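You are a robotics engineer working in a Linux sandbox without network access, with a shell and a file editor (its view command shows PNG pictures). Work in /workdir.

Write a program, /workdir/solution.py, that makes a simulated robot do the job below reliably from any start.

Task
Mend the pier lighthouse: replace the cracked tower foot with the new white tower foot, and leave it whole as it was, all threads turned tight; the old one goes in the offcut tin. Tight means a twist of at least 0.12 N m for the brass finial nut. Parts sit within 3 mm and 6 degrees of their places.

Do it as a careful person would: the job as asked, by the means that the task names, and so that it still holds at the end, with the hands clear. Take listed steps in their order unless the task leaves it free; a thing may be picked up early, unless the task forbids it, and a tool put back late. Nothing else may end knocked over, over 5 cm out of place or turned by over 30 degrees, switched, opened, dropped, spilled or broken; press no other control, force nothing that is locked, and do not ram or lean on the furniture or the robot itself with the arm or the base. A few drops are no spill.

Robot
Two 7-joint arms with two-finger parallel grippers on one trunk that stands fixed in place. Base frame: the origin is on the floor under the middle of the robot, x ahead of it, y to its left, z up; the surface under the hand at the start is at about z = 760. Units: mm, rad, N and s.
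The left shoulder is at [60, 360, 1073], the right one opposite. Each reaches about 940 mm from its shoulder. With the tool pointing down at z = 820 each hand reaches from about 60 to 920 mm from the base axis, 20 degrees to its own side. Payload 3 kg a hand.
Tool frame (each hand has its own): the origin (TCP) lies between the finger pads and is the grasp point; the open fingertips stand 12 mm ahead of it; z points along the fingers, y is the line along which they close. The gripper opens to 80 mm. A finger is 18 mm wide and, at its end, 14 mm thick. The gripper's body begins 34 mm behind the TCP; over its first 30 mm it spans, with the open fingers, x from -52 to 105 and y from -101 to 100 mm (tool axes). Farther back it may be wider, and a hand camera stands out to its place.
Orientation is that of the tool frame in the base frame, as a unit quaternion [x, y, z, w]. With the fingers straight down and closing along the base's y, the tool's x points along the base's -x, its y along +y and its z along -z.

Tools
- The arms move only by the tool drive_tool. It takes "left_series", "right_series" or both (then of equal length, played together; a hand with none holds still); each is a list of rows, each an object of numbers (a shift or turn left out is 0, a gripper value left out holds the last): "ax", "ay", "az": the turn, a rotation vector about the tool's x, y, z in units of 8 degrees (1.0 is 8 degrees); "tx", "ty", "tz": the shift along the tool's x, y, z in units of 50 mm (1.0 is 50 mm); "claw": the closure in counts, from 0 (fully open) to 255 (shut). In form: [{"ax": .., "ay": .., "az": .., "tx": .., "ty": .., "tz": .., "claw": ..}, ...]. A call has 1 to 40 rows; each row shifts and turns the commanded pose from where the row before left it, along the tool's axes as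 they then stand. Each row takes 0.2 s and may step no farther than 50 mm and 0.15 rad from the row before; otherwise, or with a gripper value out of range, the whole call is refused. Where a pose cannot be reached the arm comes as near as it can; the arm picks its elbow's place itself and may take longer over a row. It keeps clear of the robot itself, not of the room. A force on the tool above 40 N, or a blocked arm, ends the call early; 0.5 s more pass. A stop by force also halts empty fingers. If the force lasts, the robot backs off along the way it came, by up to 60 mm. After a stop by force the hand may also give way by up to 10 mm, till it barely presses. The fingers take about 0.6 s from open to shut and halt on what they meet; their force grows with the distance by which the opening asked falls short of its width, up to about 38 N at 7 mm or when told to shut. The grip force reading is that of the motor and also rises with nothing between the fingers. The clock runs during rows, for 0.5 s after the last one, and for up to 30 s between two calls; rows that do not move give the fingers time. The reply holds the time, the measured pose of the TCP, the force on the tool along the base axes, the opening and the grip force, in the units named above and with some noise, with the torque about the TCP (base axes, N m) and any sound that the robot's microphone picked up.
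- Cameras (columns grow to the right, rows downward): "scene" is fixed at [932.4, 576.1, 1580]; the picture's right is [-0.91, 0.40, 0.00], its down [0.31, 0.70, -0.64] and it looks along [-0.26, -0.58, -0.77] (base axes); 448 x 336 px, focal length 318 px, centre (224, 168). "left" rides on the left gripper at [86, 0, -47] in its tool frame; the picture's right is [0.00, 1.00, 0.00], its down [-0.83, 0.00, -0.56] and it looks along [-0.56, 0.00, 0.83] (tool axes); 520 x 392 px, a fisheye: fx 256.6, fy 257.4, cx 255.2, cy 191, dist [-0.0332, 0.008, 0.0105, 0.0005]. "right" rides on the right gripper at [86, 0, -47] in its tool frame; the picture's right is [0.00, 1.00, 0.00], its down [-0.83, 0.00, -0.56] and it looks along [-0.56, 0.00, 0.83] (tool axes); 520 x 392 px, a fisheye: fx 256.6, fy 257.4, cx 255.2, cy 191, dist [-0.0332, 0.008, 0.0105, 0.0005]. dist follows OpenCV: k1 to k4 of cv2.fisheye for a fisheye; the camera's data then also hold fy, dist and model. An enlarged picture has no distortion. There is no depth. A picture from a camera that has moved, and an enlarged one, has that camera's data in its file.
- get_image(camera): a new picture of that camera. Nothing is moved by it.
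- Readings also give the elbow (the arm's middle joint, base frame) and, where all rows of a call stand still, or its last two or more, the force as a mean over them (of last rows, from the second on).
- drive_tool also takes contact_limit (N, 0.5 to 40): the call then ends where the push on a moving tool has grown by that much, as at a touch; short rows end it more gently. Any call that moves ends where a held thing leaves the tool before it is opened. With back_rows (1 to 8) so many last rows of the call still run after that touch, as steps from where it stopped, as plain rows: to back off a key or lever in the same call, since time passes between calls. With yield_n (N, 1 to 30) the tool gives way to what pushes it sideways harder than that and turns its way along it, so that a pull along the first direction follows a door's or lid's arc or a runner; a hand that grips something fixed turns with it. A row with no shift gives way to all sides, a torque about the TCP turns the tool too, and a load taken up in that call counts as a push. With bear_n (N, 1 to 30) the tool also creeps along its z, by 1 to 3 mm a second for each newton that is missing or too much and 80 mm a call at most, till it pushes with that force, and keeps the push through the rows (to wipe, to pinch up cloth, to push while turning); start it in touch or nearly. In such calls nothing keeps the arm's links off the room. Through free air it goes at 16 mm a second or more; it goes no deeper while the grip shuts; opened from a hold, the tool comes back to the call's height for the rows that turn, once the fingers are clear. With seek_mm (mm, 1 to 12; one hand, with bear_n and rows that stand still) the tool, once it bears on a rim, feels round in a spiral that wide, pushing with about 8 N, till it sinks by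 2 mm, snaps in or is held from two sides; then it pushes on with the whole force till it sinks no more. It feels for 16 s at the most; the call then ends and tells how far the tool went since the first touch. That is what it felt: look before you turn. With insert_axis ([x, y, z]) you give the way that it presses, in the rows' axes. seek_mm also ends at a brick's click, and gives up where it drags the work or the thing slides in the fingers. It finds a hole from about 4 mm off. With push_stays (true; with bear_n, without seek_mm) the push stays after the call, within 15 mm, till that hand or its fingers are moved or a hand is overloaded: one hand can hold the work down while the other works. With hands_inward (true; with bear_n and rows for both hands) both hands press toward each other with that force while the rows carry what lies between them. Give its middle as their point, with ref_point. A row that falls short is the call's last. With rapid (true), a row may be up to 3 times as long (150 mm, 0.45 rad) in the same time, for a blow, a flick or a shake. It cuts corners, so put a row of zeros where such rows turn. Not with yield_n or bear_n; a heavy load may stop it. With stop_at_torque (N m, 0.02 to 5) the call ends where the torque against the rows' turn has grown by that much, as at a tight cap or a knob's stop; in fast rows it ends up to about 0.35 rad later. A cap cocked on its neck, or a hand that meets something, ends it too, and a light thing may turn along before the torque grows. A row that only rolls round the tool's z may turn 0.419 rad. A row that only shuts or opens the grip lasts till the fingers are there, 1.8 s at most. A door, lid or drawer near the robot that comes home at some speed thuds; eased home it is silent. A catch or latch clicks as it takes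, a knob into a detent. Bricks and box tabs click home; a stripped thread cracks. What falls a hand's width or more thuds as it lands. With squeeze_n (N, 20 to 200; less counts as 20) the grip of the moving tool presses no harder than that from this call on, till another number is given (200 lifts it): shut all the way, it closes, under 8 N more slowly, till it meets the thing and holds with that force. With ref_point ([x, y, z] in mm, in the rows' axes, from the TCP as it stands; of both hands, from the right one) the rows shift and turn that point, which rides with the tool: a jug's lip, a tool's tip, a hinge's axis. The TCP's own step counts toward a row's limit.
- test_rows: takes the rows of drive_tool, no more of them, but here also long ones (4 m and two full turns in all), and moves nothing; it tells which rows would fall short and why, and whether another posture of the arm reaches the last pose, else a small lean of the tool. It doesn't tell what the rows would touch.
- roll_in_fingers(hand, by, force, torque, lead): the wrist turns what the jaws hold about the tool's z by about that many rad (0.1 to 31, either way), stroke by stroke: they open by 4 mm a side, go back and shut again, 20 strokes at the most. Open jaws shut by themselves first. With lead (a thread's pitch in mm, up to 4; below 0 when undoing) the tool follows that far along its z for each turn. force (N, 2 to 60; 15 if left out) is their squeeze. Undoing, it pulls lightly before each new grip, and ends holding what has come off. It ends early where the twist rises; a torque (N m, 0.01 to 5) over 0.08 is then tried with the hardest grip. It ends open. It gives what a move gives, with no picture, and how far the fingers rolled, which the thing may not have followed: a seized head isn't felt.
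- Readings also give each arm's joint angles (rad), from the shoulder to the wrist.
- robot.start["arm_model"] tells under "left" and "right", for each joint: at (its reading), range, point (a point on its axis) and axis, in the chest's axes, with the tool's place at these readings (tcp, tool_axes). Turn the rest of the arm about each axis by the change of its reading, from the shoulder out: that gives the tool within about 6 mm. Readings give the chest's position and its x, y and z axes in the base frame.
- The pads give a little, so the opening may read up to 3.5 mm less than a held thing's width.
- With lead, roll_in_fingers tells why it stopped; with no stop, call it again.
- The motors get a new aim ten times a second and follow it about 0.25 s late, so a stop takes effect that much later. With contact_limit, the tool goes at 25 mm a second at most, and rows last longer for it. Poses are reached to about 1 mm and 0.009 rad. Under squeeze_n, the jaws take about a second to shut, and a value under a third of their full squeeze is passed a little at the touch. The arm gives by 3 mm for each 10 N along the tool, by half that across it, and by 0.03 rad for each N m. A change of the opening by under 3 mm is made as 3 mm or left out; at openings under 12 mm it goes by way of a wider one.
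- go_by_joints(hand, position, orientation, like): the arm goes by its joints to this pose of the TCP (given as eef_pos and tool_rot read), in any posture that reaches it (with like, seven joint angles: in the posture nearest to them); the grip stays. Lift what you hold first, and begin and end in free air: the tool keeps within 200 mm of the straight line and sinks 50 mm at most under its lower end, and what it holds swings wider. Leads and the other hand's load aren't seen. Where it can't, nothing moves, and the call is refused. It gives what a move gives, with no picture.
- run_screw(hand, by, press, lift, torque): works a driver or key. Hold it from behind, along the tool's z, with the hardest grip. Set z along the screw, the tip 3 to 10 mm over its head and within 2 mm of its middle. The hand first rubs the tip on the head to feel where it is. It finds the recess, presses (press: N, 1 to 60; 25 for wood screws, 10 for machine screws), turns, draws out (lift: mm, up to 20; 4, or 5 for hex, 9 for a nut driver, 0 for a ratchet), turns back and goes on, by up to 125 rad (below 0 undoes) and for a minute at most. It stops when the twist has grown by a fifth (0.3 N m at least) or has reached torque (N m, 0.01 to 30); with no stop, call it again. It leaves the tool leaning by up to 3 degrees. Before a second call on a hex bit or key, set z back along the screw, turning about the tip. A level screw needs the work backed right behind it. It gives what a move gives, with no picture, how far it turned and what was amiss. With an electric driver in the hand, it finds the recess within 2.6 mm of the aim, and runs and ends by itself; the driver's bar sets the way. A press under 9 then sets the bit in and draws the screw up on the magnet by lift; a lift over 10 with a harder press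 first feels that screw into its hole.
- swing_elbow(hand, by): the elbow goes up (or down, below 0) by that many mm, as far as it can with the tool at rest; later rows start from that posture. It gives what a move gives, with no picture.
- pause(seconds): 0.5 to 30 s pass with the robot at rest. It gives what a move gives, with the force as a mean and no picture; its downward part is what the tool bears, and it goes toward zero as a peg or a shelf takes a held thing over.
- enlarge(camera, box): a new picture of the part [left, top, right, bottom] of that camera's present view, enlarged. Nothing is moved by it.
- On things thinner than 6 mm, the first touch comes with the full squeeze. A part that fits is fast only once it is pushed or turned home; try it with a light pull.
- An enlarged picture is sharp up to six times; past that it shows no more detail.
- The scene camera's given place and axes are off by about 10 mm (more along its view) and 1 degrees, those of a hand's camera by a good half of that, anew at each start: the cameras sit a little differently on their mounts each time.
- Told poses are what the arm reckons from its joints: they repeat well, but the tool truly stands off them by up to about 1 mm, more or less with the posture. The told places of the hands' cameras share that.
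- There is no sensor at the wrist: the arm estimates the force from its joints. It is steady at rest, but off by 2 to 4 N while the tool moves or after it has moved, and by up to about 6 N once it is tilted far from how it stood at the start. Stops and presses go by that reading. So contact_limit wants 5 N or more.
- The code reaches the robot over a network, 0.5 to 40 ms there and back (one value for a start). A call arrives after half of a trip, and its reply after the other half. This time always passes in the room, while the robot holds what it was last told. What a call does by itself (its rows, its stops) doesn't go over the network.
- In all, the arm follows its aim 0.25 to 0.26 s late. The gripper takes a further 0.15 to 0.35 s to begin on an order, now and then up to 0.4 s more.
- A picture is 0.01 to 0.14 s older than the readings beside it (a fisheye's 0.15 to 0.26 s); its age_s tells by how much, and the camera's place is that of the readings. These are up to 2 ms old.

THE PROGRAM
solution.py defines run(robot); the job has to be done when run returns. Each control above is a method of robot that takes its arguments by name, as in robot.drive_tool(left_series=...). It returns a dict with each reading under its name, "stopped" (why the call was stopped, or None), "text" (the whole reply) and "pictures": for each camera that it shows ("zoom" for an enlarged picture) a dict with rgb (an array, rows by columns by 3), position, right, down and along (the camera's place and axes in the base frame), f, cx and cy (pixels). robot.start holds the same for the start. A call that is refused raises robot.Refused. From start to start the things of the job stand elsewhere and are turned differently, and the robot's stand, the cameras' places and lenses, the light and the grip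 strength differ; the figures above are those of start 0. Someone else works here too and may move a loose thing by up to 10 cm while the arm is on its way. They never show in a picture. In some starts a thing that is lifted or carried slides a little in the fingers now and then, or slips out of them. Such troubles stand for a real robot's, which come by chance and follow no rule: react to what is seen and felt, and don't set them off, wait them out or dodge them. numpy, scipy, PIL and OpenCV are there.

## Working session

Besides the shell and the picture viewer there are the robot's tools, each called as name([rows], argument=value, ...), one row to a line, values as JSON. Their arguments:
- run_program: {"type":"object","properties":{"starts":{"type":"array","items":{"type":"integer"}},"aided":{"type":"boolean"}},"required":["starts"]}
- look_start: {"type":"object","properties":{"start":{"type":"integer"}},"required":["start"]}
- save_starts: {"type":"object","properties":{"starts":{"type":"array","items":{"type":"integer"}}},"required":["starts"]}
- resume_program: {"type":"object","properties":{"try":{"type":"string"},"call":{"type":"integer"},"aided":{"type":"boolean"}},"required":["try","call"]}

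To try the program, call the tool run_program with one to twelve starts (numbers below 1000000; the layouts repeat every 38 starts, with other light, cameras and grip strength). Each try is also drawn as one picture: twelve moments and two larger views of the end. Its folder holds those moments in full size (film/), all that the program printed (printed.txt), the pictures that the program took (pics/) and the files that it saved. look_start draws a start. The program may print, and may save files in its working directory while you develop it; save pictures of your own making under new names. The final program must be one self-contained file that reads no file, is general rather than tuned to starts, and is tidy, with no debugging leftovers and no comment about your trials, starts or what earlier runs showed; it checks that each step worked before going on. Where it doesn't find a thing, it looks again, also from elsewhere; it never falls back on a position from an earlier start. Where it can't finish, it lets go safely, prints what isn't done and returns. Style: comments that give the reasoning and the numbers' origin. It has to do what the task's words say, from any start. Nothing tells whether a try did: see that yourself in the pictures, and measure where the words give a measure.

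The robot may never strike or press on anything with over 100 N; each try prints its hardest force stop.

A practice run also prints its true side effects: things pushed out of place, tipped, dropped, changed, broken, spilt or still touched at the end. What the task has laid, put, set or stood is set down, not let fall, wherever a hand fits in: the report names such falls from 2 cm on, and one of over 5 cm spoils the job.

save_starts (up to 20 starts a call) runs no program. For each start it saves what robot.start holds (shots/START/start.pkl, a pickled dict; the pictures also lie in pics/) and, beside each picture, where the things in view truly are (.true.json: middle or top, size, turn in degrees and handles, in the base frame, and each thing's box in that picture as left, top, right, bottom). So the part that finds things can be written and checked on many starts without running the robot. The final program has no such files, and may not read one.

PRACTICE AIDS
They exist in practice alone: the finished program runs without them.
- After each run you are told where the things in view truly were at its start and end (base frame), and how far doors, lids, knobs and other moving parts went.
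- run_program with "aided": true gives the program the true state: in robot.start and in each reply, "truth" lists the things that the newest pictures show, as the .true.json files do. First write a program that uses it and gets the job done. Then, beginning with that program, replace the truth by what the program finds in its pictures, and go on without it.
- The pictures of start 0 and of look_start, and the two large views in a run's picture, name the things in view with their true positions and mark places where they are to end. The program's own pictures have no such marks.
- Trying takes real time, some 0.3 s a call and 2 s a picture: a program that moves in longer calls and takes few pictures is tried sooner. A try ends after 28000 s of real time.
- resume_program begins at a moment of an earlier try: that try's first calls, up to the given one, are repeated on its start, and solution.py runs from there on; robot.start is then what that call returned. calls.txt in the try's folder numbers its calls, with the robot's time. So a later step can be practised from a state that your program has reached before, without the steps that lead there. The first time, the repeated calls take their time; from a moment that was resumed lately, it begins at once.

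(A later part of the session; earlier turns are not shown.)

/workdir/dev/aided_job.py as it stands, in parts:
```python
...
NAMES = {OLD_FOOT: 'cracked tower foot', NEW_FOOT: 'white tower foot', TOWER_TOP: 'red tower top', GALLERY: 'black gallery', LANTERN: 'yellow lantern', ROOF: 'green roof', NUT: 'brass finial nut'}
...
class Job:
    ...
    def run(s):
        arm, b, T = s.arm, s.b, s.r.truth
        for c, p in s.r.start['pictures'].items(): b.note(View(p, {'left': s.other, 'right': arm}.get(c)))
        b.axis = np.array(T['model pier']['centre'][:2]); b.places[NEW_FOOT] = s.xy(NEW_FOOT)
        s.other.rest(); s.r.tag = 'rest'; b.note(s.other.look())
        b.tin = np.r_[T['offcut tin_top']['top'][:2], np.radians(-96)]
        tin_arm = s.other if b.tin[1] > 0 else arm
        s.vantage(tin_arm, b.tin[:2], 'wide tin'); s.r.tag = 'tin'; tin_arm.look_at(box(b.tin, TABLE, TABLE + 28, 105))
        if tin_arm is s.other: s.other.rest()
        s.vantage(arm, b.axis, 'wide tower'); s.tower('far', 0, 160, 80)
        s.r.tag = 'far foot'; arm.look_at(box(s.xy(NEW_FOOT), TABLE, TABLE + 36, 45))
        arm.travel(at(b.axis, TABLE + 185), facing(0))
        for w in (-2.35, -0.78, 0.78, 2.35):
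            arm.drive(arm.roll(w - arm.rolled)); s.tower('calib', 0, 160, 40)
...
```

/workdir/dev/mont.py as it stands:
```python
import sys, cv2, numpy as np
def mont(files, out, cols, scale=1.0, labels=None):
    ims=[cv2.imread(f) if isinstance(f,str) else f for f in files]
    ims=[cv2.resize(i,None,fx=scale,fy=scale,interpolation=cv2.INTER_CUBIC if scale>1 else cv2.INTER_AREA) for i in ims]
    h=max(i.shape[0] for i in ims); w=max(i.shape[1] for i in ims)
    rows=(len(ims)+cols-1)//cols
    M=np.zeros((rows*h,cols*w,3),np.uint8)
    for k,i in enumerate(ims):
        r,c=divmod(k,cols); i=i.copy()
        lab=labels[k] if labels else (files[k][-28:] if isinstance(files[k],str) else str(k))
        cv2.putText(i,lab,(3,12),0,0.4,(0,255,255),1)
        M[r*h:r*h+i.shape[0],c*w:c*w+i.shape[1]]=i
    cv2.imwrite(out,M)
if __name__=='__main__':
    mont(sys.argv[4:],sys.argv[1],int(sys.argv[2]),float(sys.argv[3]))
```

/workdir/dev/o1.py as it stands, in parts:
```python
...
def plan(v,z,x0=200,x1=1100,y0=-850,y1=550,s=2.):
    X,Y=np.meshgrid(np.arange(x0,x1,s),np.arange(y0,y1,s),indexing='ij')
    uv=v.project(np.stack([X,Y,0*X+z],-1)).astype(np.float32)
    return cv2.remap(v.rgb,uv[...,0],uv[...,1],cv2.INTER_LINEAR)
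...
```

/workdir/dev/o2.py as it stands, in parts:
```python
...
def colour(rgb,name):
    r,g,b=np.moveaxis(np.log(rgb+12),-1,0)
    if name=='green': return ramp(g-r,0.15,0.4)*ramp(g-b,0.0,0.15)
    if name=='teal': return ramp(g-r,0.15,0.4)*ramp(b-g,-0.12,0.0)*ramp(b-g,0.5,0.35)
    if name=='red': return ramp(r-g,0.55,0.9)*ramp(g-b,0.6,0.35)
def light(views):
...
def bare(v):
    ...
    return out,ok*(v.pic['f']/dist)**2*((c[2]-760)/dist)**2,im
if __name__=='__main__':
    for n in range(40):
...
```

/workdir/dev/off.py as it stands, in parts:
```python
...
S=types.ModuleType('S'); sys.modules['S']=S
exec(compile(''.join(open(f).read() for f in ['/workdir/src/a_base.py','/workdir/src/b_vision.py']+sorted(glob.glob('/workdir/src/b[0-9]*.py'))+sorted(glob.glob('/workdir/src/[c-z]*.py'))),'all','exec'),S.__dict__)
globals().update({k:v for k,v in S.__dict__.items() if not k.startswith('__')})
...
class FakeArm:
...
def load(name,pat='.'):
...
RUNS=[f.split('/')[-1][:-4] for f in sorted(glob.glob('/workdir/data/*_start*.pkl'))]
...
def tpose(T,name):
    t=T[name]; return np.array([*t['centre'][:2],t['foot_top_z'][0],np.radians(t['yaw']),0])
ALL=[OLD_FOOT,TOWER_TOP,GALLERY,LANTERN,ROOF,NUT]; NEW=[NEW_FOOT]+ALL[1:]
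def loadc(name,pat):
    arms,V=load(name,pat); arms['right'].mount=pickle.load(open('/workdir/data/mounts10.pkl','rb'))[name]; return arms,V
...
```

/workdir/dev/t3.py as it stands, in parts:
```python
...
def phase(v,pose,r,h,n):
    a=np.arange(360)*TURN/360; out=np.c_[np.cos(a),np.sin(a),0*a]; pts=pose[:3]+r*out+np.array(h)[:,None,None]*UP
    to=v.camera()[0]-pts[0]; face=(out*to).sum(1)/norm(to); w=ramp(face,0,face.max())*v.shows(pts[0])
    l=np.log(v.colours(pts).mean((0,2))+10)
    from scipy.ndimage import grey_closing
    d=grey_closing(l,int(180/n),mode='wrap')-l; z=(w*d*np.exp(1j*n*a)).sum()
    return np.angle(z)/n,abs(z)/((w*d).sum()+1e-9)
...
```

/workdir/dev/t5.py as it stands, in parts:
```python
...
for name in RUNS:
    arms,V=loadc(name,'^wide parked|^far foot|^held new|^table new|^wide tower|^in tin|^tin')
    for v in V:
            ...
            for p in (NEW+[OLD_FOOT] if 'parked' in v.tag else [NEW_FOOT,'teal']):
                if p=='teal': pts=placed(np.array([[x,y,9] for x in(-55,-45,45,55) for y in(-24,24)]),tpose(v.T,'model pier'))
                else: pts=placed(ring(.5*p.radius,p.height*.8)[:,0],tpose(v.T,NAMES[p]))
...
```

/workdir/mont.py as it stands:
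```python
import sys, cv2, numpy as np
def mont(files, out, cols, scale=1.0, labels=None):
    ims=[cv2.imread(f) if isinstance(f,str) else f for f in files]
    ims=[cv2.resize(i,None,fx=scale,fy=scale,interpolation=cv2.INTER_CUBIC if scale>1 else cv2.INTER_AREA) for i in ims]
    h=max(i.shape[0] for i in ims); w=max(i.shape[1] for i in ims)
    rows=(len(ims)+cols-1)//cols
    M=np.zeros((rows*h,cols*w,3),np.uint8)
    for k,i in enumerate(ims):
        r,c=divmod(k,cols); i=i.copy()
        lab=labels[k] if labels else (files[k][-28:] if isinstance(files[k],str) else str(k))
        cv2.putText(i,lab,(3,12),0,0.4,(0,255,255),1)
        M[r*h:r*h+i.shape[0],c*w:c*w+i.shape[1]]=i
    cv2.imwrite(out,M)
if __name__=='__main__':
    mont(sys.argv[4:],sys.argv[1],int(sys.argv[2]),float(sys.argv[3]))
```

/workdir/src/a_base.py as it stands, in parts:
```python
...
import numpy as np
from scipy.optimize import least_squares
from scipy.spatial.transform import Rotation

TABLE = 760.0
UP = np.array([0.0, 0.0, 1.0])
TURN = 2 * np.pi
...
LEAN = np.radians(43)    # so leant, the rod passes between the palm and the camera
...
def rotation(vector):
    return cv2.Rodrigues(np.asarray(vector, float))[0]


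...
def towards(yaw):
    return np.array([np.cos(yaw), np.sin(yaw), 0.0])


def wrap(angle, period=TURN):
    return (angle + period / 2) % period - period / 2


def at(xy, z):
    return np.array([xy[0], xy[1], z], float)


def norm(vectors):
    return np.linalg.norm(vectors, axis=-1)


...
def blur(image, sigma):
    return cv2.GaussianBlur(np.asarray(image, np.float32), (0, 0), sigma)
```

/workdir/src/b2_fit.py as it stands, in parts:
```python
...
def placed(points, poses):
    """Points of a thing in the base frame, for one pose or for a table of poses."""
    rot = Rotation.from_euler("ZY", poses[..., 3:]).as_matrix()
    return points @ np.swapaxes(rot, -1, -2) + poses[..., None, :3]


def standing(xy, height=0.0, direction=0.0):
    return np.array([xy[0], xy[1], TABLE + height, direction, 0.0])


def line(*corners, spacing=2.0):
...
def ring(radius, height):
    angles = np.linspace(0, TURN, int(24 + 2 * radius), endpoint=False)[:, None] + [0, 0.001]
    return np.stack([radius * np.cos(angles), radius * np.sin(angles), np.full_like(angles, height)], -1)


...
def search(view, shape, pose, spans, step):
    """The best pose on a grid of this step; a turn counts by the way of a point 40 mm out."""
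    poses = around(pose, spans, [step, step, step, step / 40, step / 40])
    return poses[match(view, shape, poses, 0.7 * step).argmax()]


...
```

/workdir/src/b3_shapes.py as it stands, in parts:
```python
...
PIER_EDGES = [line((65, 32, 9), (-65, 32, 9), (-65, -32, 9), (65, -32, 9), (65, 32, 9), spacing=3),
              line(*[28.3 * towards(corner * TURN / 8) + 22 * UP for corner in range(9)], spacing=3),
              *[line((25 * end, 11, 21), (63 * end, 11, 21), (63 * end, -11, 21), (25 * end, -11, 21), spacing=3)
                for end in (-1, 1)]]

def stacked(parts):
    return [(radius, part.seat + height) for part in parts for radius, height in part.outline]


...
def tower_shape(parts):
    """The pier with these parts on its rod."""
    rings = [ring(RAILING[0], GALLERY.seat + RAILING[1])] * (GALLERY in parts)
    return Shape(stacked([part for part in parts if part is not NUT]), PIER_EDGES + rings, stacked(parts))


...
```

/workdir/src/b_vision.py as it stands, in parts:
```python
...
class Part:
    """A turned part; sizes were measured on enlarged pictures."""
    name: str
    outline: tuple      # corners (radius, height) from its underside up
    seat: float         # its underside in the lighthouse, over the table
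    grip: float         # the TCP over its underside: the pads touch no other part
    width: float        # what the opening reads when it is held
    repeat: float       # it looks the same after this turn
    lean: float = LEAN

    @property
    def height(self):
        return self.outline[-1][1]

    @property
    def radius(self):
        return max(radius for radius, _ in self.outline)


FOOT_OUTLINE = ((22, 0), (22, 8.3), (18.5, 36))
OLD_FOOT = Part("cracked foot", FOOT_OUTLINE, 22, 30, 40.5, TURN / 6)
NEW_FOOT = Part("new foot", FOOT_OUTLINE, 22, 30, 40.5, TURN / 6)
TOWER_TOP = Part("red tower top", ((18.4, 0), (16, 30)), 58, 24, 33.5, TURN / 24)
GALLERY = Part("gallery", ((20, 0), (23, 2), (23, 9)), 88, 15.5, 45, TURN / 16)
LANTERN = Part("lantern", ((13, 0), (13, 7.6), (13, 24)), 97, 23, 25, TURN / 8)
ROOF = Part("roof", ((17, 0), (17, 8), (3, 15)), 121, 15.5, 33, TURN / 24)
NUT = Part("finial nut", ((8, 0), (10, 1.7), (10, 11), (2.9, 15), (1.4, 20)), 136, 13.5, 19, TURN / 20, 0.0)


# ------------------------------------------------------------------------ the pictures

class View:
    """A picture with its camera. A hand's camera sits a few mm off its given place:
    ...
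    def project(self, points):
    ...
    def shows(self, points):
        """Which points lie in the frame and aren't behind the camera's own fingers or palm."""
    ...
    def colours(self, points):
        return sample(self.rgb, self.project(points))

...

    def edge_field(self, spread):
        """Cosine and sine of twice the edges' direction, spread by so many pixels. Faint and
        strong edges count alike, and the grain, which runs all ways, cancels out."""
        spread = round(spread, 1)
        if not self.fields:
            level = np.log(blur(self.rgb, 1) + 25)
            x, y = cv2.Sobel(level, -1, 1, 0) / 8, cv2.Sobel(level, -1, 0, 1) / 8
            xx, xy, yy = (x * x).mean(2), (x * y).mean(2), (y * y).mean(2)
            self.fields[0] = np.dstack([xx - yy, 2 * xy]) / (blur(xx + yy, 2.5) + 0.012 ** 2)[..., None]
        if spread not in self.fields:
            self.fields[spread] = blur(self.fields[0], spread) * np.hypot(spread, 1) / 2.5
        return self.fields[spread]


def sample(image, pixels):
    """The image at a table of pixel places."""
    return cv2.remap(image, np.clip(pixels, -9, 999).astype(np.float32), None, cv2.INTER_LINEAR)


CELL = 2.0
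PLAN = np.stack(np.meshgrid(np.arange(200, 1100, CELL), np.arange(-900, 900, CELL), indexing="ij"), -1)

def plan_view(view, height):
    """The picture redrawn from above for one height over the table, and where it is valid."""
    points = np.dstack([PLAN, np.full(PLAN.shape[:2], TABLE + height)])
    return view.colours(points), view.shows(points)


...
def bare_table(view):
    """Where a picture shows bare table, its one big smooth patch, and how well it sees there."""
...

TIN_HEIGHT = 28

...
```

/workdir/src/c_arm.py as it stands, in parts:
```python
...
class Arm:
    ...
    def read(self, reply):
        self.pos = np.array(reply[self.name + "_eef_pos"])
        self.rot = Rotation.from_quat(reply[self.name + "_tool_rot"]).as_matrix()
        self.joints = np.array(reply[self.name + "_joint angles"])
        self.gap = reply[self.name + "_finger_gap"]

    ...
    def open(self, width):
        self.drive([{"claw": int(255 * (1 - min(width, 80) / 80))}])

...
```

```bash
cd /workdir && export OMP_NUM_THREADS=1 OPENBLAS_NUM_THREADS=1 && python3 - <<'E'
import re
p='src/a_base.py'; s=open(p).read(); s=s.replace("from scipy.optimize import least_squares\n","from scipy.ndimage import grey_closing\n"); open(p,'w').write(s)
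p='src/b_vision.py'; s=open(p).read()
a=s.index('    def edge_field'); b=s.index('def sample')
s=s[:a]+'''    def edge_field(self, spread):
        """The picture's edge directions, spread by so many pixels and scaled back to full strength."""
        spread = round(spread, 1)
        if not self.fields:
            self.fields[0] = edge_directions(self.rgb)
        if spread not in self.fields:
            self.fields[spread] = blur(self.fields[0], spread) * np.hypot(spread, 1) / 2.5
        return self.fields[spread]


def edge_directions(rgb):
    """Cosine and sine of twice the edges' direction. Faint and strong edges count alike,
    so the light doesn't matter, and the grain, which runs all ways, cancels out."""
    level = np.log(blur(rgb, 1) + 25)
    x, y = cv2.Sobel(level, -1, 1, 0) / 8, cv2.Sobel(level, -1, 0, 1) / 8
    xx, xy, yy = (x * x).mean(2), (x * y).mean(2), (y * y).mean(2)
    return np.dstack([xx - yy, 2 * xy]) / (blur(xx + yy, 2.5) + 0.012 ** 2)[..., None]


'''+s[b:]
s=s[:s.index('TIN_HEIGHT = 28')]
s=s.replace("    lean: float = LEAN\n","    colour: tuple       # logarithms of its red, green and blue against the table's\n    lean: float = LEAN\n")
a=s.index('FOOT_OUTLINE = '); b=s.index('# ------------------------------------------------------------------------ the pictures')
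s=s[:a]+'''FOOT_OUTLINE = ((22, 0), (22, 8.3), (18.5, 36))
NUT_OUTLINE = ((8, 0), (10, 1.7), (10, 11), (2.9, 15), (1.4, 20))
OLD_FOOT = Part("cracked foot", FOOT_OUTLINE, 22, 30, 40.5, TURN / 6, (0, -0.05, -0.3))
NEW_FOOT = Part("new foot", FOOT_OUTLINE, 22, 30, 40.5, TURN / 6, (0.15, 0.25, 0.3))
TOWER_TOP = Part("red tower top", ((18.4, 0), (16, 30)), 58, 24, 33.5, TURN / 24, (-0.1, -1.15, -1.25))
GALLERY = Part("gallery", ((20, 0), (23, 2), (23, 9)), 88, 15.5, 45, TURN / 16, (-1.3, -1.3, -1.2))
LANTERN = Part("lantern", ((13, 0), (13, 7.6), (13, 24)), 97, 23, 25, TURN / 8, (-1.3, -1.25, -1.1))
ROOF = Part("roof", ((17, 0), (17, 8), (3, 15)), 121, 15.5, 33, TURN / 24, (-0.95, -0.3, -0.5))
NUT = Part("finial nut", NUT_OUTLINE, 136, 13.5, 19, TURN / 20, (-0.5, -0.75, -1.3), lean=0.0)


'''+s[b:]
open(p,'w').write(s)
p='src/b3_shapes.py'; s=open(p).read()
s=s.replace('''

def stacked''','''TIN_RIM = line(*[(54.5 * np.sign(np.cos(angle)), 34.5 * np.sign(np.sin(angle)), 28) + 10 * towards(angle)
                 for angle in (np.arange(25) + 0.5) * TURN / 24], spacing=3)


def stacked''',1)
open(p,'w').write(s)
E
cat > src/b4_find.py <<'E'
# ------------------------------------------------------------- searching wide pictures

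def plan_match(view, edges, directions=(0.0,), slack=2.0):
    """How well level edges lie on the picture's, for each of their directions and each place on the plan."""
    rgb, shown = plan_view(view, edges[0, 0, 2])
    shown = cv2.erode(shown.astype(np.uint8), np.ones((5, 5)))
    field = blur(edge_directions(rgb) * shown[..., None], slack / CELL)
    reach, layers = int(norm(edges[:, 0, :2]).max() / CELL) + 1, []
    for direction in directions:
        start, end = np.moveaxis(edges @ rotation(direction * UP).T, 1, 0)[..., :2]
        angle = 2 * np.arctan2(*(end - start).T[::-1])
        kernel = np.zeros((2 * reach + 1, 2 * reach + 1, 2), np.float32)
        np.add.at(kernel, tuple((start.T / CELL + reach).round().astype(int)), np.c_[np.cos(angle), -np.sin(angle)])
        layers.append(sum(cv2.filter2D(field[..., k], -1, kernel[..., k] / len(edges)) for k in (0, 1)))
    return np.array(layers)


def likeness(rgb, wood, colour):
    """How much pixels look like a colour. Shade matters less than hue, as it goes with the light."""
    off = np.log(rgb + 10) - np.log(wood + 10) - colour
    shade = off.mean(-1)
    return np.exp(-(norm(off - shade[..., None]) / 0.3) ** 2 - (shade / 0.8) ** 2)


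def peaks(layer, count):
    """The cells of the highest few summits on the plan, 30 mm apart or more."""
    tops = np.argwhere((layer == cv2.dilate(layer, np.ones((31, 31)))) & (layer > 0))
    return sorted(map(tuple, tops), key=lambda cell: -layer[cell])[:count]


E
cat > dev/w1.py <<'E'
from off import *
import json
D=np.arange(30)*np.pi/30
def shots(n):
    st=pickle.load(open('shots/%d/start.pkl'%n,'rb')); V={}; T={}
    for c,p in st['pictures'].items():
        a=None
        if c!='scene': a=FakeArm(c); a.read(st)
        V[c]=View(p,a)
        for t in json.load(open('shots/%d/pics/000_%s.true.json'%(n,c)))['things']:
            if 'centre' in t: T[t['name']]=t
    return V,T
def rank(layer,xy,tol=30):
    P=peaks(layer.astype(np.float32),30); ok=[norm(PLAN[c]-xy)<tol for c in P]
    if not any(ok): return '-- %.2f    '%layer[P[0]] if P else '--'
    k=ok.index(True); return '%d %.2f/%.2f'%(k,layer[P[k]],layer[P[ok.index(False)]] if not all(ok) else 0)
def woodof(v): return np.median(plan_view(v,0)[0][bare_table(v)[0]],0)
if __name__=='__main__':
  for n in range(0,38,2):
    V,T=shots(n); t=time.time(); L={c:plan_match(v,TIN_RIM,D).max(0) for c,v in V.items()}; xy=T['offcut tin']['centre'][:2]
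    tot=sum(blur(cv2.dilate(l,np.ones((9,9)))**3,3) for l in L.values())**(1/3)
    print(n,*[c+' '+rank(l,xy,40) for c,l in L.items()],'all',rank(tot,xy,40),'%.1f'%(time.time()-t))
  for name in RUNS:
    arms,V=load(name,'^wide t'); o=[]
    for v in V:
        if 'tin' in v.tag: o+=['tin',rank(plan_match(v,TIN_RIM,D).max(0),v.T['offcut tin']['centre'][:2])]
        else:
            l=plan_match(v,PIER_EDGES[0],D).max(0); rgb,sh=plan_view(v,9); te=blur(likeness(rgb,woodof(v),(-1.45,-.8,-.55))*sh,15)
            o+=['pier',rank(l,v.T['model pier']['centre'][:2]),rank(l*np.sqrt(te),v.T['model pier']['centre'][:2],15),rank(te,v.T['model pier']['centre'][:2],50)]
    print(name,*o)
E
python3 dev/w1.py 2>&1 | head -50
```

```text
Traceback (most recent call last):
  File "/workdir/dev/w1.py", line 20, in <module>
    V,T=shots(n); t=time.time(); L={c:plan_match(v,TIN_RIM,D).max(0) for c,v in V.items()}; xy=T['offcut tin']['centre'][:2]
                                                                                               ~^^^^^^^^^^^^^^
KeyError: 'offcut tin'
```

```bash
cd /workdir && export OMP_NUM_THREADS=1 OPENBLAS_NUM_THREADS=1 && sed -i "s/if 'centre' in t: T\[t\['name'\]\]=t/T[t['name']]=t if 'centre' in t else dict(t,centre=t['top'])/" dev/w1.py && python3 dev/w1.py 2>&1 | head -50
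```

```text
0 scene 0 1.04/0.85 right 0 1.05/1.05 left 0 1.00/0.93 all 0 1.44/1.06 3.2
2 scene 0 1.31/0.88 right 0 1.35/0.89 left 0 1.14/0.82 all 0 1.67/0.95 3.0
4 scene 0 1.40/0.80 right 0 1.38/1.08 left -- 0.81     all 0 1.62/1.13 3.0
6 scene 0 1.56/0.90 right 0 1.17/0.90 left 1 0.83/0.83 all 0 1.72/0.87 3.1
8 scene -- 1.03     right 0 1.32/0.89 left 11 0.59/0.75 all 0 1.40/1.01 3.1
10 scene 0 1.42/0.99 right 0 1.15/1.06 left 0 1.26/0.89 all 0 1.74/1.02 3.1
12 scene 0 1.52/0.93 right 0 1.41/0.82 left -- 0.77     all 0 1.58/1.07 3.1
14 scene 0 0.99/0.98 right 0 0.97/0.94 left 0 1.28/0.89 all 0 1.44/0.96 3.1
16 scene 0 1.43/0.88 right 0 1.57/1.05 left 5 0.65/0.82 all 0 1.79/1.04 3.0
18 scene 0 1.18/0.90 right 0 1.08/0.89 left 3 0.71/0.72 all 0 1.41/0.94 3.1
20 scene 0 1.18/0.80 right 0 1.02/0.74 left 6 0.69/0.76 all 0 1.34/0.87 3.0
22 scene 0 1.08/0.87 right 0 1.38/0.90 left 1 0.96/0.97 all 0 1.61/1.06 3.1
24 scene 0 1.19/0.91 right 0 1.35/1.11 left -- 0.94     all 0 1.43/1.08 3.1
26 scene 0 1.33/0.92 right 0 1.31/0.77 left -- 0.80     all 0 1.56/1.03 3.1
28 scene 0 1.05/0.92 right 0 1.17/0.87 left -- 0.74     all 0 1.18/0.87 3.0
30 scene 0 1.14/0.90 right 0 1.28/1.03 left 0 0.90/0.69 all 0 1.37/1.00 3.0
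32 scene 0 1.21/0.90 right 0 1.34/0.95 left 0 1.02/0.77 all 0 1.50/0.98 3.0
34 scene 0 1.50/1.02 right 0 1.37/0.91 left 7 0.66/0.72 all 0 1.55/0.99 3.0
36 scene -- 1.41     right 0 1.11/0.93 left -- 0.78     all -- 1.36     3.0
014_start0 tin 0 1.07/0.81 pier 1 0.85/0.88 0 0.33/0.21 0 0.20/0.17
014_start22 tin 0 1.30/0.82 pier 3 0.90/1.09 2 0.33/0.48 2 0.18/0.40
014_start6 tin 0 1.14/0.90 pier 0 0.92/0.73 1 0.33/0.41 2 0.19/0.37
015_start100 tin 0 1.04/0.81 pier 15 0.60/0.93 -- 0.41     2 0.12/0.40
015_start101 tin 0 1.35/0.90 pier -- 0.72     -- 0.38     4 0.07/0.38
015_start102 tin 0 1.25/0.92 pier 0 0.80/0.76 2 0.23/0.41 3 0.15/0.78
015_start103 tin 0 1.38/0.95 pier 8 0.79/1.32 5 0.22/0.50 3 0.13/0.39
015_start104 tin 0 1.39/0.99 pier 0 0.89/0.80 3 0.27/0.42 2 0.16/0.40
015_start105 tin 0 0.94/0.83 pier -- 0.94     5 0.15/0.43 3 0.14/0.38
015_start106 tin 0 1.30/0.94 pier 11 0.78/1.15 2 0.29/0.47 3 0.20/0.53
015_start107 tin 0 1.34/0.84 pier 6 0.75/1.12 2 0.26/0.48 2 0.18/0.39
015_start108 tin 0 1.12/0.88 pier 13 0.67/1.14 3 0.22/0.48 3 0.19/0.74
015_start113 tin 0 1.32/0.75 pier 0 0.86/0.80 0 0.30/0.18 0 0.19/0.13
015_start114 tin 0 1.13/0.78 pier 1 0.74/0.75 0 0.26/0.12 0 0.18/0.03
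015_start131 tin 0 1.18/0.79 pier 0 0.86/0.84 0 0.32/0.12 0 0.19/0.04
```

```bash
cd /workdir && export OMP_NUM_THREADS=1 OPENBLAS_NUM_THREADS=1 && python3 - <<'E'
p='src/b_vision.py'; s=open(p).read()
a=s.index('def plan_view'); 
print(s[a:a+100])
p='src/b4_find.py'; s=open(p).read()
s=s.replace("    reach, layers =","    field /= np.maximum(norm(field), 0.7)[..., None]    # a whole faint outline beats half a strong one\n    reach, layers =")
a=s.index('def likeness'); b=s.index('def peaks')
s=s[:a]+'''def likeness(rgb, wood, colour):
    """How much pixels look like a colour. Shade matters less than hue, as it goes with the light."""
    off = np.log(rgb + 10) - np.log(wood + 10) - colour
    shade = off.mean(-1)
    return np.exp(-(norm(off - shade[..., None]) / (0.2 + 0.3 * np.ptp(colour))) ** 4 - (shade / 0.9) ** 4)


def patches(view, wood, colour, height, radius):
    """Where on the plan there is a patch of this colour and size at this height."""
    rgb, shown = plan_view(view, height)
    like = likeness(rgb, wood, colour) * shown
    return (blur(like, 0.6 * radius / CELL) - blur(like, 1.5 * radius / CELL)).clip(0)


'''+s[b:]
open(p,'w').write(s)
E
cat > dev/w2.py <<'E'
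from w1 import *
TEAL=(-1.45,-.8,-.55)
def light(v):
    w=woodof(v); te=patches(v,w,TEAL,8,60)
    return te,np.sqrt(patches(v,w,ROOF.colour,127,17)*(te+.5*patches(v,w,TOWER_TOP.colour,68,24)))
def partmap(v,w,p):
    r,h=max(p.outline[:3],key=lambda c:c[0]+.5*c[1])
    return patches(v,w,p.colour,h,p.radius),plan_match(v,ring(r,h))[0].clip(0),blur(likeness(plan_view(v,h)[0],w,p.colour),.2*p.radius)
if __name__=='__main__':
 if sys.argv[1]=='a':
  o=[]
  for n in range(0,40):
    V,T=shots(n); xy=T['model pier']['centre'][:2]
    L={c:plan_match(v,TIN_RIM,D).max(0) for c,v in V.items()};tot=sum(blur(cv2.dilate(l,np.ones((9,9)))**3,3) for l in L.values())**(1/3)
    o.append('%2d '%n+rank(sum(light(v)[1] for v in V.values()),xy,55)+' tin '+rank(tot,T['offcut tin']['centre'][:2],60))
  for k in range(0,40,4): print(' | '.join(o[k:k+4]))
 else:
  for name in RUNS:
    arms,V=load(name,'^wide t'); o=[]
    for v in V:
        if 'tin' in v.tag: o+=['tin',rank(plan_match(v,TIN_RIM,D).max(0),v.T['offcut tin']['centre'][:2])]
        else:
            te,l=light(v); xy=v.T['model pier']['centre'][:2]; o+=['pier',rank(te,xy,45),rank(l,xy,20)]
    arms,V=loadc(name,'^wide tower')
    for v in V:
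        a,b,c=partmap(v,woodof(v),NEW_FOOT); xy=v.T[NAMES[NEW_FOOT]]['centre'][:2]; o+=['foot',rank(b*c,xy,10)]
    print(name,*o)
    arms,V=loadc(name,'^wide par')
    for v in V:
        w=woodof(v); o=[]
        for p in NEW:
            a,b,c=partmap(v,w,p); xy=v.T[NAMES[p]]['centre'][:2]
            if v.shows(at(xy,TABLE+p.height)[None])[0]: o+=[p.name[-4:],rank(a+b*c,xy,10)]
        print('      ',*o)
E
(python3 dev/w2.py a > v/oa.txt 2>&1 & python3 dev/w2.py b > v/ob.txt 2>&1; wait); head -40 v/oa.txt v/ob.txt
```

```text
def plan_view(view, height):
    """The picture redrawn from above for one height over the table, an
==> v/oa.txt <==
/workdir/dev/w2.py:14: RuntimeWarning: invalid value encountered in power
  L={c:plan_match(v,TIN_RIM,D).max(0) for c,v in V.items()};tot=sum(blur(cv2.dilate(l,np.ones((9,9)))**3,3) for l in L.values())**(1/3)
 0 0 1.05/0.22 tin 0 1.18/0.75 |  1 0 0.64/0.35 tin 0 0.89/0.74 |  2 0 0.75/0.17 tin 0 1.16/0.69 |  3 0 0.72/0.21 tin 0 0.84/0.69
 4 0 0.84/0.20 tin 0 1.13/0.73 |  5 0 0.54/0.20 tin 0 1.11/0.68 |  6 0 0.95/0.32 tin 0 1.15/0.76 |  7 0 0.74/0.23 tin 0 1.19/0.71
 8 0 0.49/0.20 tin 0 1.03/0.87 |  9 0 0.66/0.23 tin 0 1.07/0.67 | 10 0 0.68/0.18 tin 0 1.24/0.74 | 11 0 0.44/0.25 tin 0 0.95/0.71
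12 0 0.43/0.21 tin 0 1.06/0.74 | 13 0 0.76/0.21 tin 0 1.16/0.73 | 14 0 0.51/0.17 tin 0 1.08/0.73 | 15 0 0.70/0.30 tin 0 1.08/0.77
16 0 0.69/0.19 tin 0 1.16/0.78 | 17 0 0.88/0.28 tin 0 1.11/0.80 | 18 0 0.99/0.19 tin 0 1.08/0.72 | 19 0 0.55/0.18 tin 0 1.06/0.66
20 0 0.78/0.19 tin 0 1.00/0.81 | 21 0 0.78/0.21 tin 0 1.13/0.76 | 22 0 0.57/0.27 tin 0 1.15/0.78 | 23 0 0.63/0.26 tin 0 1.03/0.81
24 0 0.47/0.26 tin 0 1.02/0.80 | 25 0 0.73/0.19 tin 0 1.14/0.71 | 26 0 0.87/0.26 tin 0 1.09/0.71 | 27 0 0.47/0.17 tin 0 1.08/0.65
28 0 0.66/0.19 tin 0 0.90/0.65 | 29 0 0.63/0.13 tin 0 0.97/0.66 | 30 0 0.50/0.18 tin 0 1.06/0.65 | 31 0 0.62/0.18 tin 0 0.95/0.82
32 0 0.61/0.18 tin 0 1.11/0.71 | 33 0 0.73/0.24 tin 0 1.22/0.70 | 34 0 0.72/0.25 tin 0 1.05/0.70 | 35 0 0.57/0.17 tin 0 1.16/0.77
36 0 0.43/0.19 tin 0 0.90/0.77 | 37 0 0.75/0.29 tin 0 1.01/0.80 | 38 0 0.56/0.27 tin 0 1.03/0.75 | 39 0 0.71/0.17 tin 0 1.09/0.69

==> v/ob.txt <==
014_start0 tin 0 0.80/0.63 pier 2 0.15/0.29 0 0.30/0.10 foot 0 0.81/0.54
014_start22 tin 0 0.85/0.58 pier 4 0.14/0.39 0 0.27/0.12 foot 0 0.77/0.55
014_start6 tin 0 0.82/0.68 pier 2 0.16/0.38 0 0.30/0.13 foot 0 0.70/0.48
       foot 1 0.95/0.97  top 0 1.18/0.76 tern 0 1.23/0.79 roof 0 1.11/0.63  nut -- 0.84    
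015_start100 tin 0 0.81/0.56 pier 3 0.10/0.36 0 0.26/0.12 foot 0 0.68/0.55
       foot 1 0.92/1.00 lery 0 1.31/0.99 tern 0 1.21/0.89 roof 0 0.62/0.47  nut 3 0.55/0.89
015_start101 tin 0 0.88/0.64 pier -- 0.39     -- 0.19     foot 0 0.77/0.75
015_start102 tin 0 0.85/0.61 pier 5 0.11/0.51 0 0.27/0.12 foot -- 0.68    
       foot 3 0.82/1.13  top 0 1.26/0.86 lery 0 1.34/0.95 tern 0 1.10/0.97 roof 0 1.10/0.45
015_start103 tin 0 0.85/0.59 pier 5 0.11/0.37 0 0.16/0.11 foot 0 0.78/0.50
       foot 1 0.81/1.05  top 0 1.14/0.91 lery 0 1.18/0.86 tern 0 1.04/0.93 roof 0 1.30/0.50  nut -- 0.81    
015_start104 tin 0 0.86/0.65 pier 2 0.12/0.41 0 0.27/0.11 foot 0 0.75/0.68
       foot 1 0.89/1.12 lery 0 1.19/0.64 tern 0 1.15/1.05 roof 0 1.40/0.56
015_start105 tin 0 0.76/0.60 pier 2 0.12/0.35 0 0.25/0.09 foot -- 0.69    
       foot 0 0.96/0.80  top 0 1.14/0.75 lery 1 1.29/1.32 tern 0 1.07/0.92 roof 0 1.05/0.42  nut 0 0.82/0.78
015_start106 tin 0 0.85/0.68 pier 3 0.16/0.37 0 0.30/0.12 foot 0 0.77/0.61
       foot 0 0.91/0.90  top -- 1.22     lery 0 1.44/0.89 tern 0 1.12/0.87 roof 0 1.36/0.46  nut 1 0.73/0.77
015_start107 tin 0 0.87/0.55 pier 2 0.14/0.45 0 0.25/0.11 foot 0 0.75/0.60
       foot 0 0.89/0.73 tern 0 1.09/0.91 roof 0 0.89/0.47  nut -- 1.02    
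015_start108 tin 0 0.83/0.62 pier 3 0.16/0.50 0 0.28/0.16 foot 0 0.76/0.67
       foot 1 0.84/0.93  top 0 1.30/0.93 lery 0 1.45/0.72 tern 0 1.21/0.94 roof 0 1.34/0.58  nut 3 0.68/0.79
015_start113 tin 0 0.90/0.63 pier 1 0.15/0.18 0 0.29/0.10 foot 0 0.79/0.46
        top 0 1.14/0.45 lery 0 1.42/0.74 tern 0 1.24/0.86 roof 0 1.18/0.48  nut 11 0.54/0.74
015_start114 tin 0 0.85/0.66 pier 0 0.15/0.08 0 0.28/0.08 foot 0 0.78/0.53
       foot 1 0.72/1.15  top 0 1.14/0.20 tern 0 1.22/0.92 roof 0 1.36/0.38  nut 0 1.01/0.73
015_start131 tin 0 0.90/0.65 pier 0 0.16/0.09 0 0.30/0.07 foot 0 0.81/0.54
        top 0 1.15/0.58 lery -- 0.96     tern 0 1.22/0.84 roof 0 1.18/0.42  nut -- 0.74    
```

```bash
cd /workdir && export OMP_NUM_THREADS=1 OPENBLAS_NUM_THREADS=1 && cat > dev/w3.py <<'E'
from w1 import *
import collections
E=collections.defaultdict(list); ims=[]
def woodmap(v):
    rgb,_=plan_view(v,0); bare=bare_table(v)[0][...,None]; l=np.log(rgb+10)
    return (blur(l*bare,35)+1e-3*np.median(l[bare[...,0]],0))/(blur(bare,35)[...,None]+1e-3)
for name in RUNS:
    arms,V=loadc(name,'^wide parked|^wide tower|dropped|moved')
    for v in V:
        if v.arm is not arms['right']: continue
        W=woodmap(v)
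        for p in (NEW+['teal'] if 'tower' not in v.tag else [NEW_FOOT,'teal',ROOF]):
            if p=='teal': pts=placed(np.array([[x,y,9] for x in(-55,-45,45,55) for y in(-24,24)]),tpose(v.T,'model pier'))
            else: pts=placed(ring(.55*p.radius,p.outline[min(2,len(p.outline)-1)][1])[:,0],tpose(v.T,NAMES[p]))
            if not v.shows(pts).all(): continue
            c=tuple(((pts.mean(0)[:2]-PLAN[0,0])/2).astype(int))
            l=np.median(np.log(v.colours(pts[None])[0]+10),0)-W[c]; E[getattr(p,'name',p)].append([l[0]-l[1],l[1]-l[2],l.mean(),*l])
            if p in(NUT,): ims.append(cv2.resize(cv2.getRectSubPix(v.rgb.astype(np.uint8),(50,50),tuple(v.project(pts.mean(0)))),None,fx=4,fy=4,interpolation=cv2.INTER_CUBIC)[...,::-1])
for k in E: print('%-14s'%k,len(E[k]),*np.percentile(E[k],[0,10,50,90,100],axis=0).T[:3],np.median(E[k],0)[3:])
mont(ims,'v/a.png',6)
E
python3 dev/w3.py
```

```text
new foot       24 [-0.12 -0.1  -0.08 -0.05 -0.02] [-0.14 -0.11 -0.09 -0.07  0.67] [-0.95  0.25  0.36  0.45  0.46] [0.29 0.37 0.45]
teal           26 [-0.75 -0.72 -0.63 -0.44 -0.31] [-0.31 -0.29 -0.25 -0.18 -0.13] [-1.22 -1.07 -0.87 -0.65 -0.57] [-1.33 -0.76 -0.49]
roof           26 [-0.72 -0.66 -0.13  0.06  0.27] [0.06 0.1  0.47 0.6  0.68] [-1.22 -0.89 -0.7  -0.38 -0.17] [-0.69 -0.5  -1.  ]
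red tower top  11 [-0.05  0.74  1.06  1.12  1.14] [-0.07  0.01  0.04  0.08  0.1 ] [-1.33 -0.9  -0.76 -0.64 -0.43] [-0.01 -1.11 -1.12]
lantern        13 [-0.77 -0.1  -0.08 -0.06 -0.04] [-0.15 -0.15 -0.14 -0.13  0.17] [-1.28 -1.25 -1.18 -1.12 -0.3 ] [-1.28 -1.2  -1.06]
finial nut     11 [0.15 0.17 0.21 0.26 0.27] [0.56 0.71 0.83 0.99 1.02] [-1.16 -1.14 -0.83 -0.6  -0.53] [-0.37 -0.61 -1.52]
gallery        10 [-0.1  -0.08 -0.05 -0.01 -0.01] [-0.15 -0.14 -0.11 -0.07 -0.07] [-1.35 -1.27 -1.15 -0.89 -0.47] [-1.23 -1.17 -1.05]
```

View /workdir/v/a.png

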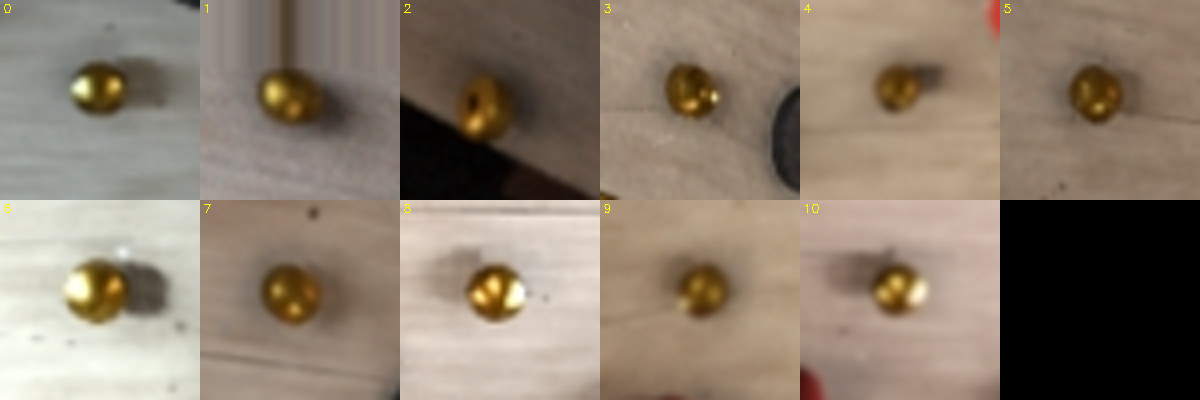

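```bash
cd /workdir && export OMP_NUM_THREADS=1 OPENBLAS_NUM_THREADS=1 && python3 - <<'E'
p='src/b_vision.py'; s=open(p).read()
for a,b in [("(0, -0.05, -0.3)","(0.1, 0.05, -0.2)"),("(0.15, 0.25, 0.3)","(0.3, 0.37, 0.45)"),("(-0.1, -1.15, -1.25)","(0, -1.1, -1.1)"),("(-1.3, -1.3, -1.2)","(-1.2, -1.15, -1.05)"),("(-1.3, -1.25, -1.1)","(-1.3, -1.2, -1.1)"),("(-0.95, -0.3, -0.5)","(-0.9, -0.25, -0.4)"),("(-0.5, -0.75, -1.3)","(-0.4, -0.6, -1.45)")]:
    assert a in s; s=s.replace(a,b)
open(p,'w').write(s)
p='src/b4_find.py'; s=open(p).read()
a=s.index('def likeness'); b=s.index('def peaks')
s=s[:a]+'''def wood_colour(view):
    """The table's colour at each place. Against it, the lamps and the camera's cast drop out."""
    level, bare = np.log(plan_view(view, 0)[0] + 10), bare_table(view)[0]
    return (blur(level * bare[..., None], 35) + np.median(level[bare], 0) / 1000) / (blur(bare, 35) + 0.001)[..., None]


def likeness(rgb, wood, colour):
    """How much pixels look like a colour; the stronger a colour, the more it varies."""
    off = np.log(rgb + 10) - wood - colour
    shade = off.mean(-1)
    return np.exp(-(norm(off - shade[..., None]) / (0.13 + 0.25 * np.ptp(colour))) ** 4
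                  - (shade / (0.3 + 0.4 * abs(np.mean(colour)))) ** 4)


def patches(view, wood, colour, height, radius):
    """Where on the plan there is a patch of this colour and size at this height."""
    rgb, shown = plan_view(view, height)
    like = likeness(rgb, wood, colour) * shown
    return (blur(like, 0.5 * radius / CELL) - blur(like, 1.5 * radius / CELL)).clip(0)


def tower_signs(view, parts):
    """The sea round the pier, under the green and the red of the tower."""
    wood = wood_colour(view)
    tower = sum(patches(view, wood, part.colour, part.seat + 8, part.radius)
                for part in (TOWER_TOP, ROOF, ROOF) if part in parts)
    return np.sqrt(patches(view, wood, SEA, 8, 60)) * (0.05 + tower)


def tin_signs(view):
    return plan_match(view, TIN_RIM, np.arange(30) * np.pi / 30).max(0).clip(0) ** 3


def part_signs(view, part):
    """A patch of the part's colour, best with a round edge."""
    radius, height = max(part.outline, key=lambda corner: corner[0] + corner[1] / 2)
    return patches(view, wood_colour(view), part.colour, height, radius) * (0.4 + plan_match(view, ring(radius, height))[0])


'''+s[b:]
s=s.replace("def plan_match","SEA = (-1.35, -0.75, -0.5)      # the colour of the pier's plate, as with the parts\n\n\ndef plan_match",1)
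open(p,'w').write(s)
E
cat > dev/w2.py <<'E'
from w1 import *
if sys.argv[1]=='a':
  o=[]
  for n in range(0,40):
    V,T=shots(n); xy=T['model pier']['centre'][:2]
    o.append('%2d '%n+rank(10*sum(tower_signs(v,ALL) for v in V.values()),xy,55))
  for k in range(0,40,8): print(' | '.join(o[k:k+8]))
else:
  for name in RUNS:
    arms,V=load(name,'^wide tower|^far$'); v=V[0]; tp=tpose(v.T,'model pier'); l=10*tower_signs(v,ALL).astype(np.float32); o=['pier',rank(l,tp[:2],25)]
    t=time.time(); g=standing(PLAN[peaks(l,1)[0]]); sh=tower_shape(ALL)
    q=search(V[1],sh,g,(27,27,0,1.6,0),4.5); q2,sc=fit(V[1],sh,q,(18,18,27,.15,0),3)
    o+=[(g-tp)[:2].round(),(q-tp)[:2].round(),(q2-tp)[:3].round(),round(wrap(q2[3]-tp[3],np.pi)*57,1),'%.2f %.1fs'%(sc,time.time()-t)]
    arms,V=loadc(name,'^wide tower')
    for v in V: o+=['foot',rank(part_signs(v,NEW_FOOT),v.T[NAMES[NEW_FOOT]]['centre'][:2],10)]
    print(name,*o)
    arms,V=loadc(name,'^wide par|dropped')
    for v in V[:1]:
        o=[]
        for p in NEW:
            xy=v.T[NAMES[p]]['centre'][:2]
            if v.shows(at(xy,TABLE+p.height)[None])[0] and v.T[NAMES[p]]['foot_top_z'][0]<765: o+=[p.name[-4:],rank(part_signs(v,p),xy,10)]
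        print('      ',*o)
E
(python3 dev/w2.py a > v/oa.txt 2>&1 & python3 dev/w2.py b > v/ob.txt 2>&1; wait); head -40 v/oa.txt v/ob.txt
```

```text
==> v/oa.txt <==
 0 0 14.35/2.88 |  1 0 9.40/3.40 |  2 0 11.82/1.02 |  3 0 12.38/1.11 |  4 0 11.06/1.37 |  5 0 6.96/0.77 |  6 0 12.47/1.78 |  7 0 10.83/1.01
 8 0 5.61/0.62 |  9 0 7.68/0.88 | 10 0 10.18/0.70 | 11 0 7.55/0.68 | 12 0 7.64/1.74 | 13 0 11.95/0.82 | 14 0 7.55/0.72 | 15 0 11.37/0.97
16 0 11.30/1.53 | 17 0 10.97/2.97 | 18 0 15.06/1.16 | 19 0 7.76/0.98 | 20 0 13.60/0.93 | 21 0 10.66/0.86 | 22 0 6.77/0.68 | 23 0 7.77/0.90
24 0 7.01/3.13 | 25 0 9.38/1.01 | 26 0 15.62/1.08 | 27 0 7.18/0.46 | 28 0 7.23/0.71 | 29 0 9.08/0.70 | 30 0 6.74/0.66 | 31 0 8.29/0.64
32 0 7.60/0.70 | 33 0 8.13/0.68 | 34 0 10.60/1.05 | 35 0 6.23/0.81 | 36 0 6.77/0.74 | 37 0 9.99/1.16 | 38 0 7.17/0.77 | 39 0 8.50/0.87

==> v/ob.txt <==
014_start0 pier 0 4.46/0.34 [-13.   7.] [0. 2.] [ 6.  3. -9.] 0.3 0.60 1.4s foot 0 0.43/0.36
014_start22 pier 0 4.01/0.32 [-17.  -3.] [-4.  2.] [-6.  4.  2.] 0.6 0.53 1.4s foot 0 0.46/0.44
014_start6 pier 0 4.96/0.33 [-14.  -9.] [-0. -4.] [ 4. -6. -7.] -61.8 0.49 1.4s foot 0 0.56/0.30
       foot 0 0.52/0.31  top 0 0.72/0.33 tern 0 0.76/0.48 roof 0 0.56/0.20  nut 1 0.28/0.32
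015_start100 pier 0 3.38/0.31 [-15.   1.] [-2. 10.] [  3.   9. -10.] 0.1 0.50 1.4s foot 0 0.38/0.34
       foot 0 0.53/0.35 lery 0 0.84/0.43 tern 0 0.73/0.42 roof 0 0.25/0.07  nut 0 0.37/0.26
015_start101 pier 0 2.91/0.35 [-20.  -7.] [-11.  -7.] [-19.  -3.  18.] -43.2 0.40 1.2s foot 2 0.29/0.35
        nut 0 0.43/0.24
015_start102 pier 0 3.79/0.38 [-15.  -2.] [-2.  2.] [ 2.  1. -5.] -1.4 0.51 1.3s foot -- 0.41    
       foot 1 0.38/0.41  top 0 0.76/0.39 lery 0 0.83/0.37 tern 0 0.66/0.50 roof 0 0.55/0.20
015_start103 pier 0 1.55/0.34 [-10.  -6.] [ 4. -2.] [3. 0. 3.] -0.4 0.56 1.3s foot 0 0.41/0.38
       foot 0 0.46/0.34  top 0 0.63/0.42 lery 0 0.77/0.37 tern 0 0.62/0.47 roof 0 0.75/0.23  nut 0 0.51/0.32
015_start104 pier 0 3.78/0.32 [ -5. -10.] [ 8. -6.] [ 4. -4.  4.] 0.2 0.57 1.3s foot 2 0.29/0.36
       foot 0 0.54/0.36 lery 0 0.76/0.30 tern 0 0.71/0.43 roof 0 0.81/0.25
015_start105 pier 0 3.04/0.39 [ -5. -11.] [ 8. -2.] [15. -4. -9.] -0.4 0.54 1.3s foot -- 0.32    
       foot 0 0.48/0.46  top 0 0.63/0.35 lery 0 0.77/0.46 tern 0 0.64/0.45 roof 0 0.50/0.11  nut 0 0.62/0.31
015_start106 pier 0 4.59/0.33 [-7. -6.] [2. 3.] [ 4.  1. -0.] 70.3 0.47 1.4s foot 1 0.37/0.47
       foot 1 0.46/0.47  top -- 0.71     lery 0 0.87/0.37 tern 0 0.68/0.46 roof 0 0.79/0.18  nut 0 0.67/0.33
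015_start107 pier 0 4.22/0.41 [-7. -4.] [6. 5.] [ 6.  4. -2.] 0.7 0.54 1.4s foot 0 0.34/0.30
       foot 0 0.47/0.32 tern 0 0.68/0.42 roof 0 0.38/0.19  nut 5 0.23/0.36
015_start108 pier 0 4.41/0.51 [-17.  -5.] [-8.  4.] [-3.  3. -4.] -0.6 0.61 1.3s foot 1 0.40/0.54
       foot 1 0.44/0.51  top 0 0.78/0.36 lery 0 0.89/0.39 tern 0 0.75/0.43 roof 0 0.80/0.26  nut 0 0.64/0.26
015_start113 pier 0 4.16/0.42 [-7.  0.] [ 2. -4.] [ 2. -5.  3.] -0.4 0.67 1.3s foot 0 0.40/0.34
        top 0 0.64/0.24 lery 0 0.88/0.38 tern 0 0.80/0.45 roof 0 0.63/0.09  nut 1 0.31/0.33
015_start114 pier 0 2.96/0.42 [-15.   7.] [-6. -2.] [-4.  0.  0.] -0.4 0.53 1.4s foot 0 0.51/0.36
       foot 1 0.44/0.52  top -- 0.62     tern 0 0.73/0.40 roof 0 0.82/0.05  nut 0 0.75/0.28
015_start131 pier 0 3.90/0.37 [-5.  2.] [ 8. -2.] [12. -3. -7.] 1.4 0.47 1.3s foot 0 0.49/0.40
        top 0 0.69/0.33 lery 1 0.44/0.51 tern 0 0.80/0.41 roof 0 0.42/0.05  nut 0 0.36/0.34
```

```bash
cd /workdir && export OMP_NUM_THREADS=1 OPENBLAS_NUM_THREADS=1 && cat > dev/w4.py <<'E'
from off import *
for name in RUNS:
    arms,V=load(name,'^far$|^lifted|^do0|^end')
    rel=lambda v,P:np.array([wrap(v.T[NAMES[p]]['yaw']-v.T['model pier']['yaw'],360) for p in P])
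    if len(V)>=4: print(name,rel(V[1],ALL[:5]),wrap(rel(V[-1],NEW)-rel(V[-2],NEW),360)[:5],rel(V[-1],NEW), [np.round(np.array(V[-1].T[NAMES[p]]['centre'][:2])-V[-1].T['model pier']['centre'][:2]).tolist() for p in NEW[:2]])
E
python3 dev/w4.py
```

```text
014_start6 [0. 0. 0. 0. 0.] [ 0. -1. -1.  0.  0.] [-92.  14.  -4. -15.  -1.  10.] [[0.0, 0.0], [0.0, 1.0]]
015_start100 [1. 1. 1. 1. 1.] [-1. -1. -1.  9.  7.] [-146.    0.    0.    6.   38.   66.] [[0.0, 0.0], [0.0, 0.0]]
015_start103 [0. 0. 0. 0. 0.] [1. 1. 1. 1. 0.] [102.   1.   1.   1.   1.  39.] [[0.0, 1.0], [0.0, 0.0]]
015_start104 [ 0. -1. -1.  0.  0.] [1. 1. 0. 1. 0.] [-42.  -1. -16.   0.   0.  41.] [[0.0, 0.0], [0.0, 0.0]]
015_start105 [0. 0. 0. 0. 0.] [0. 0. 0. 0. 0.] [-1. -1. -1. -1. -1. 47.] [[0.0, 0.0], [0.0, 0.0]]
015_start106 [0. 0. 0. 0. 0.] [1. 1. 1. 1. 1.] [ 5.  0.  0.  0.  0. 41.] [[0.0, 0.0], [0.0, 0.0]]
015_start107 [0. 0. 0. 0. 0.] [0. 0. 0. 0. 1.] [-35.  10.  -3.  -3.   1.  77.] [[0.0, -1.0], [0.0, -1.0]]
015_start108 [0. 0. 0. 0. 0.] [0. 0. 0. 0. 1.] [32. -1.  1.  1.  1. 15.] [[0.0, 0.0], [0.0, 0.0]]
015_start113 [0. 0. 0. 0. 0.] [0. 0. 0. 0. 0.] [ 52.   0. -15. -60.   1.  36.] [[0.0, 1.0], [0.0, 0.0]]
015_start131 [0. 0. 0. 0. 0.] [ 0. -1. -1. -1. -2.] [36. -1. -1. -1. -1. 46.] [[1.0, 1.0], [0.0, 0.0]]
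```

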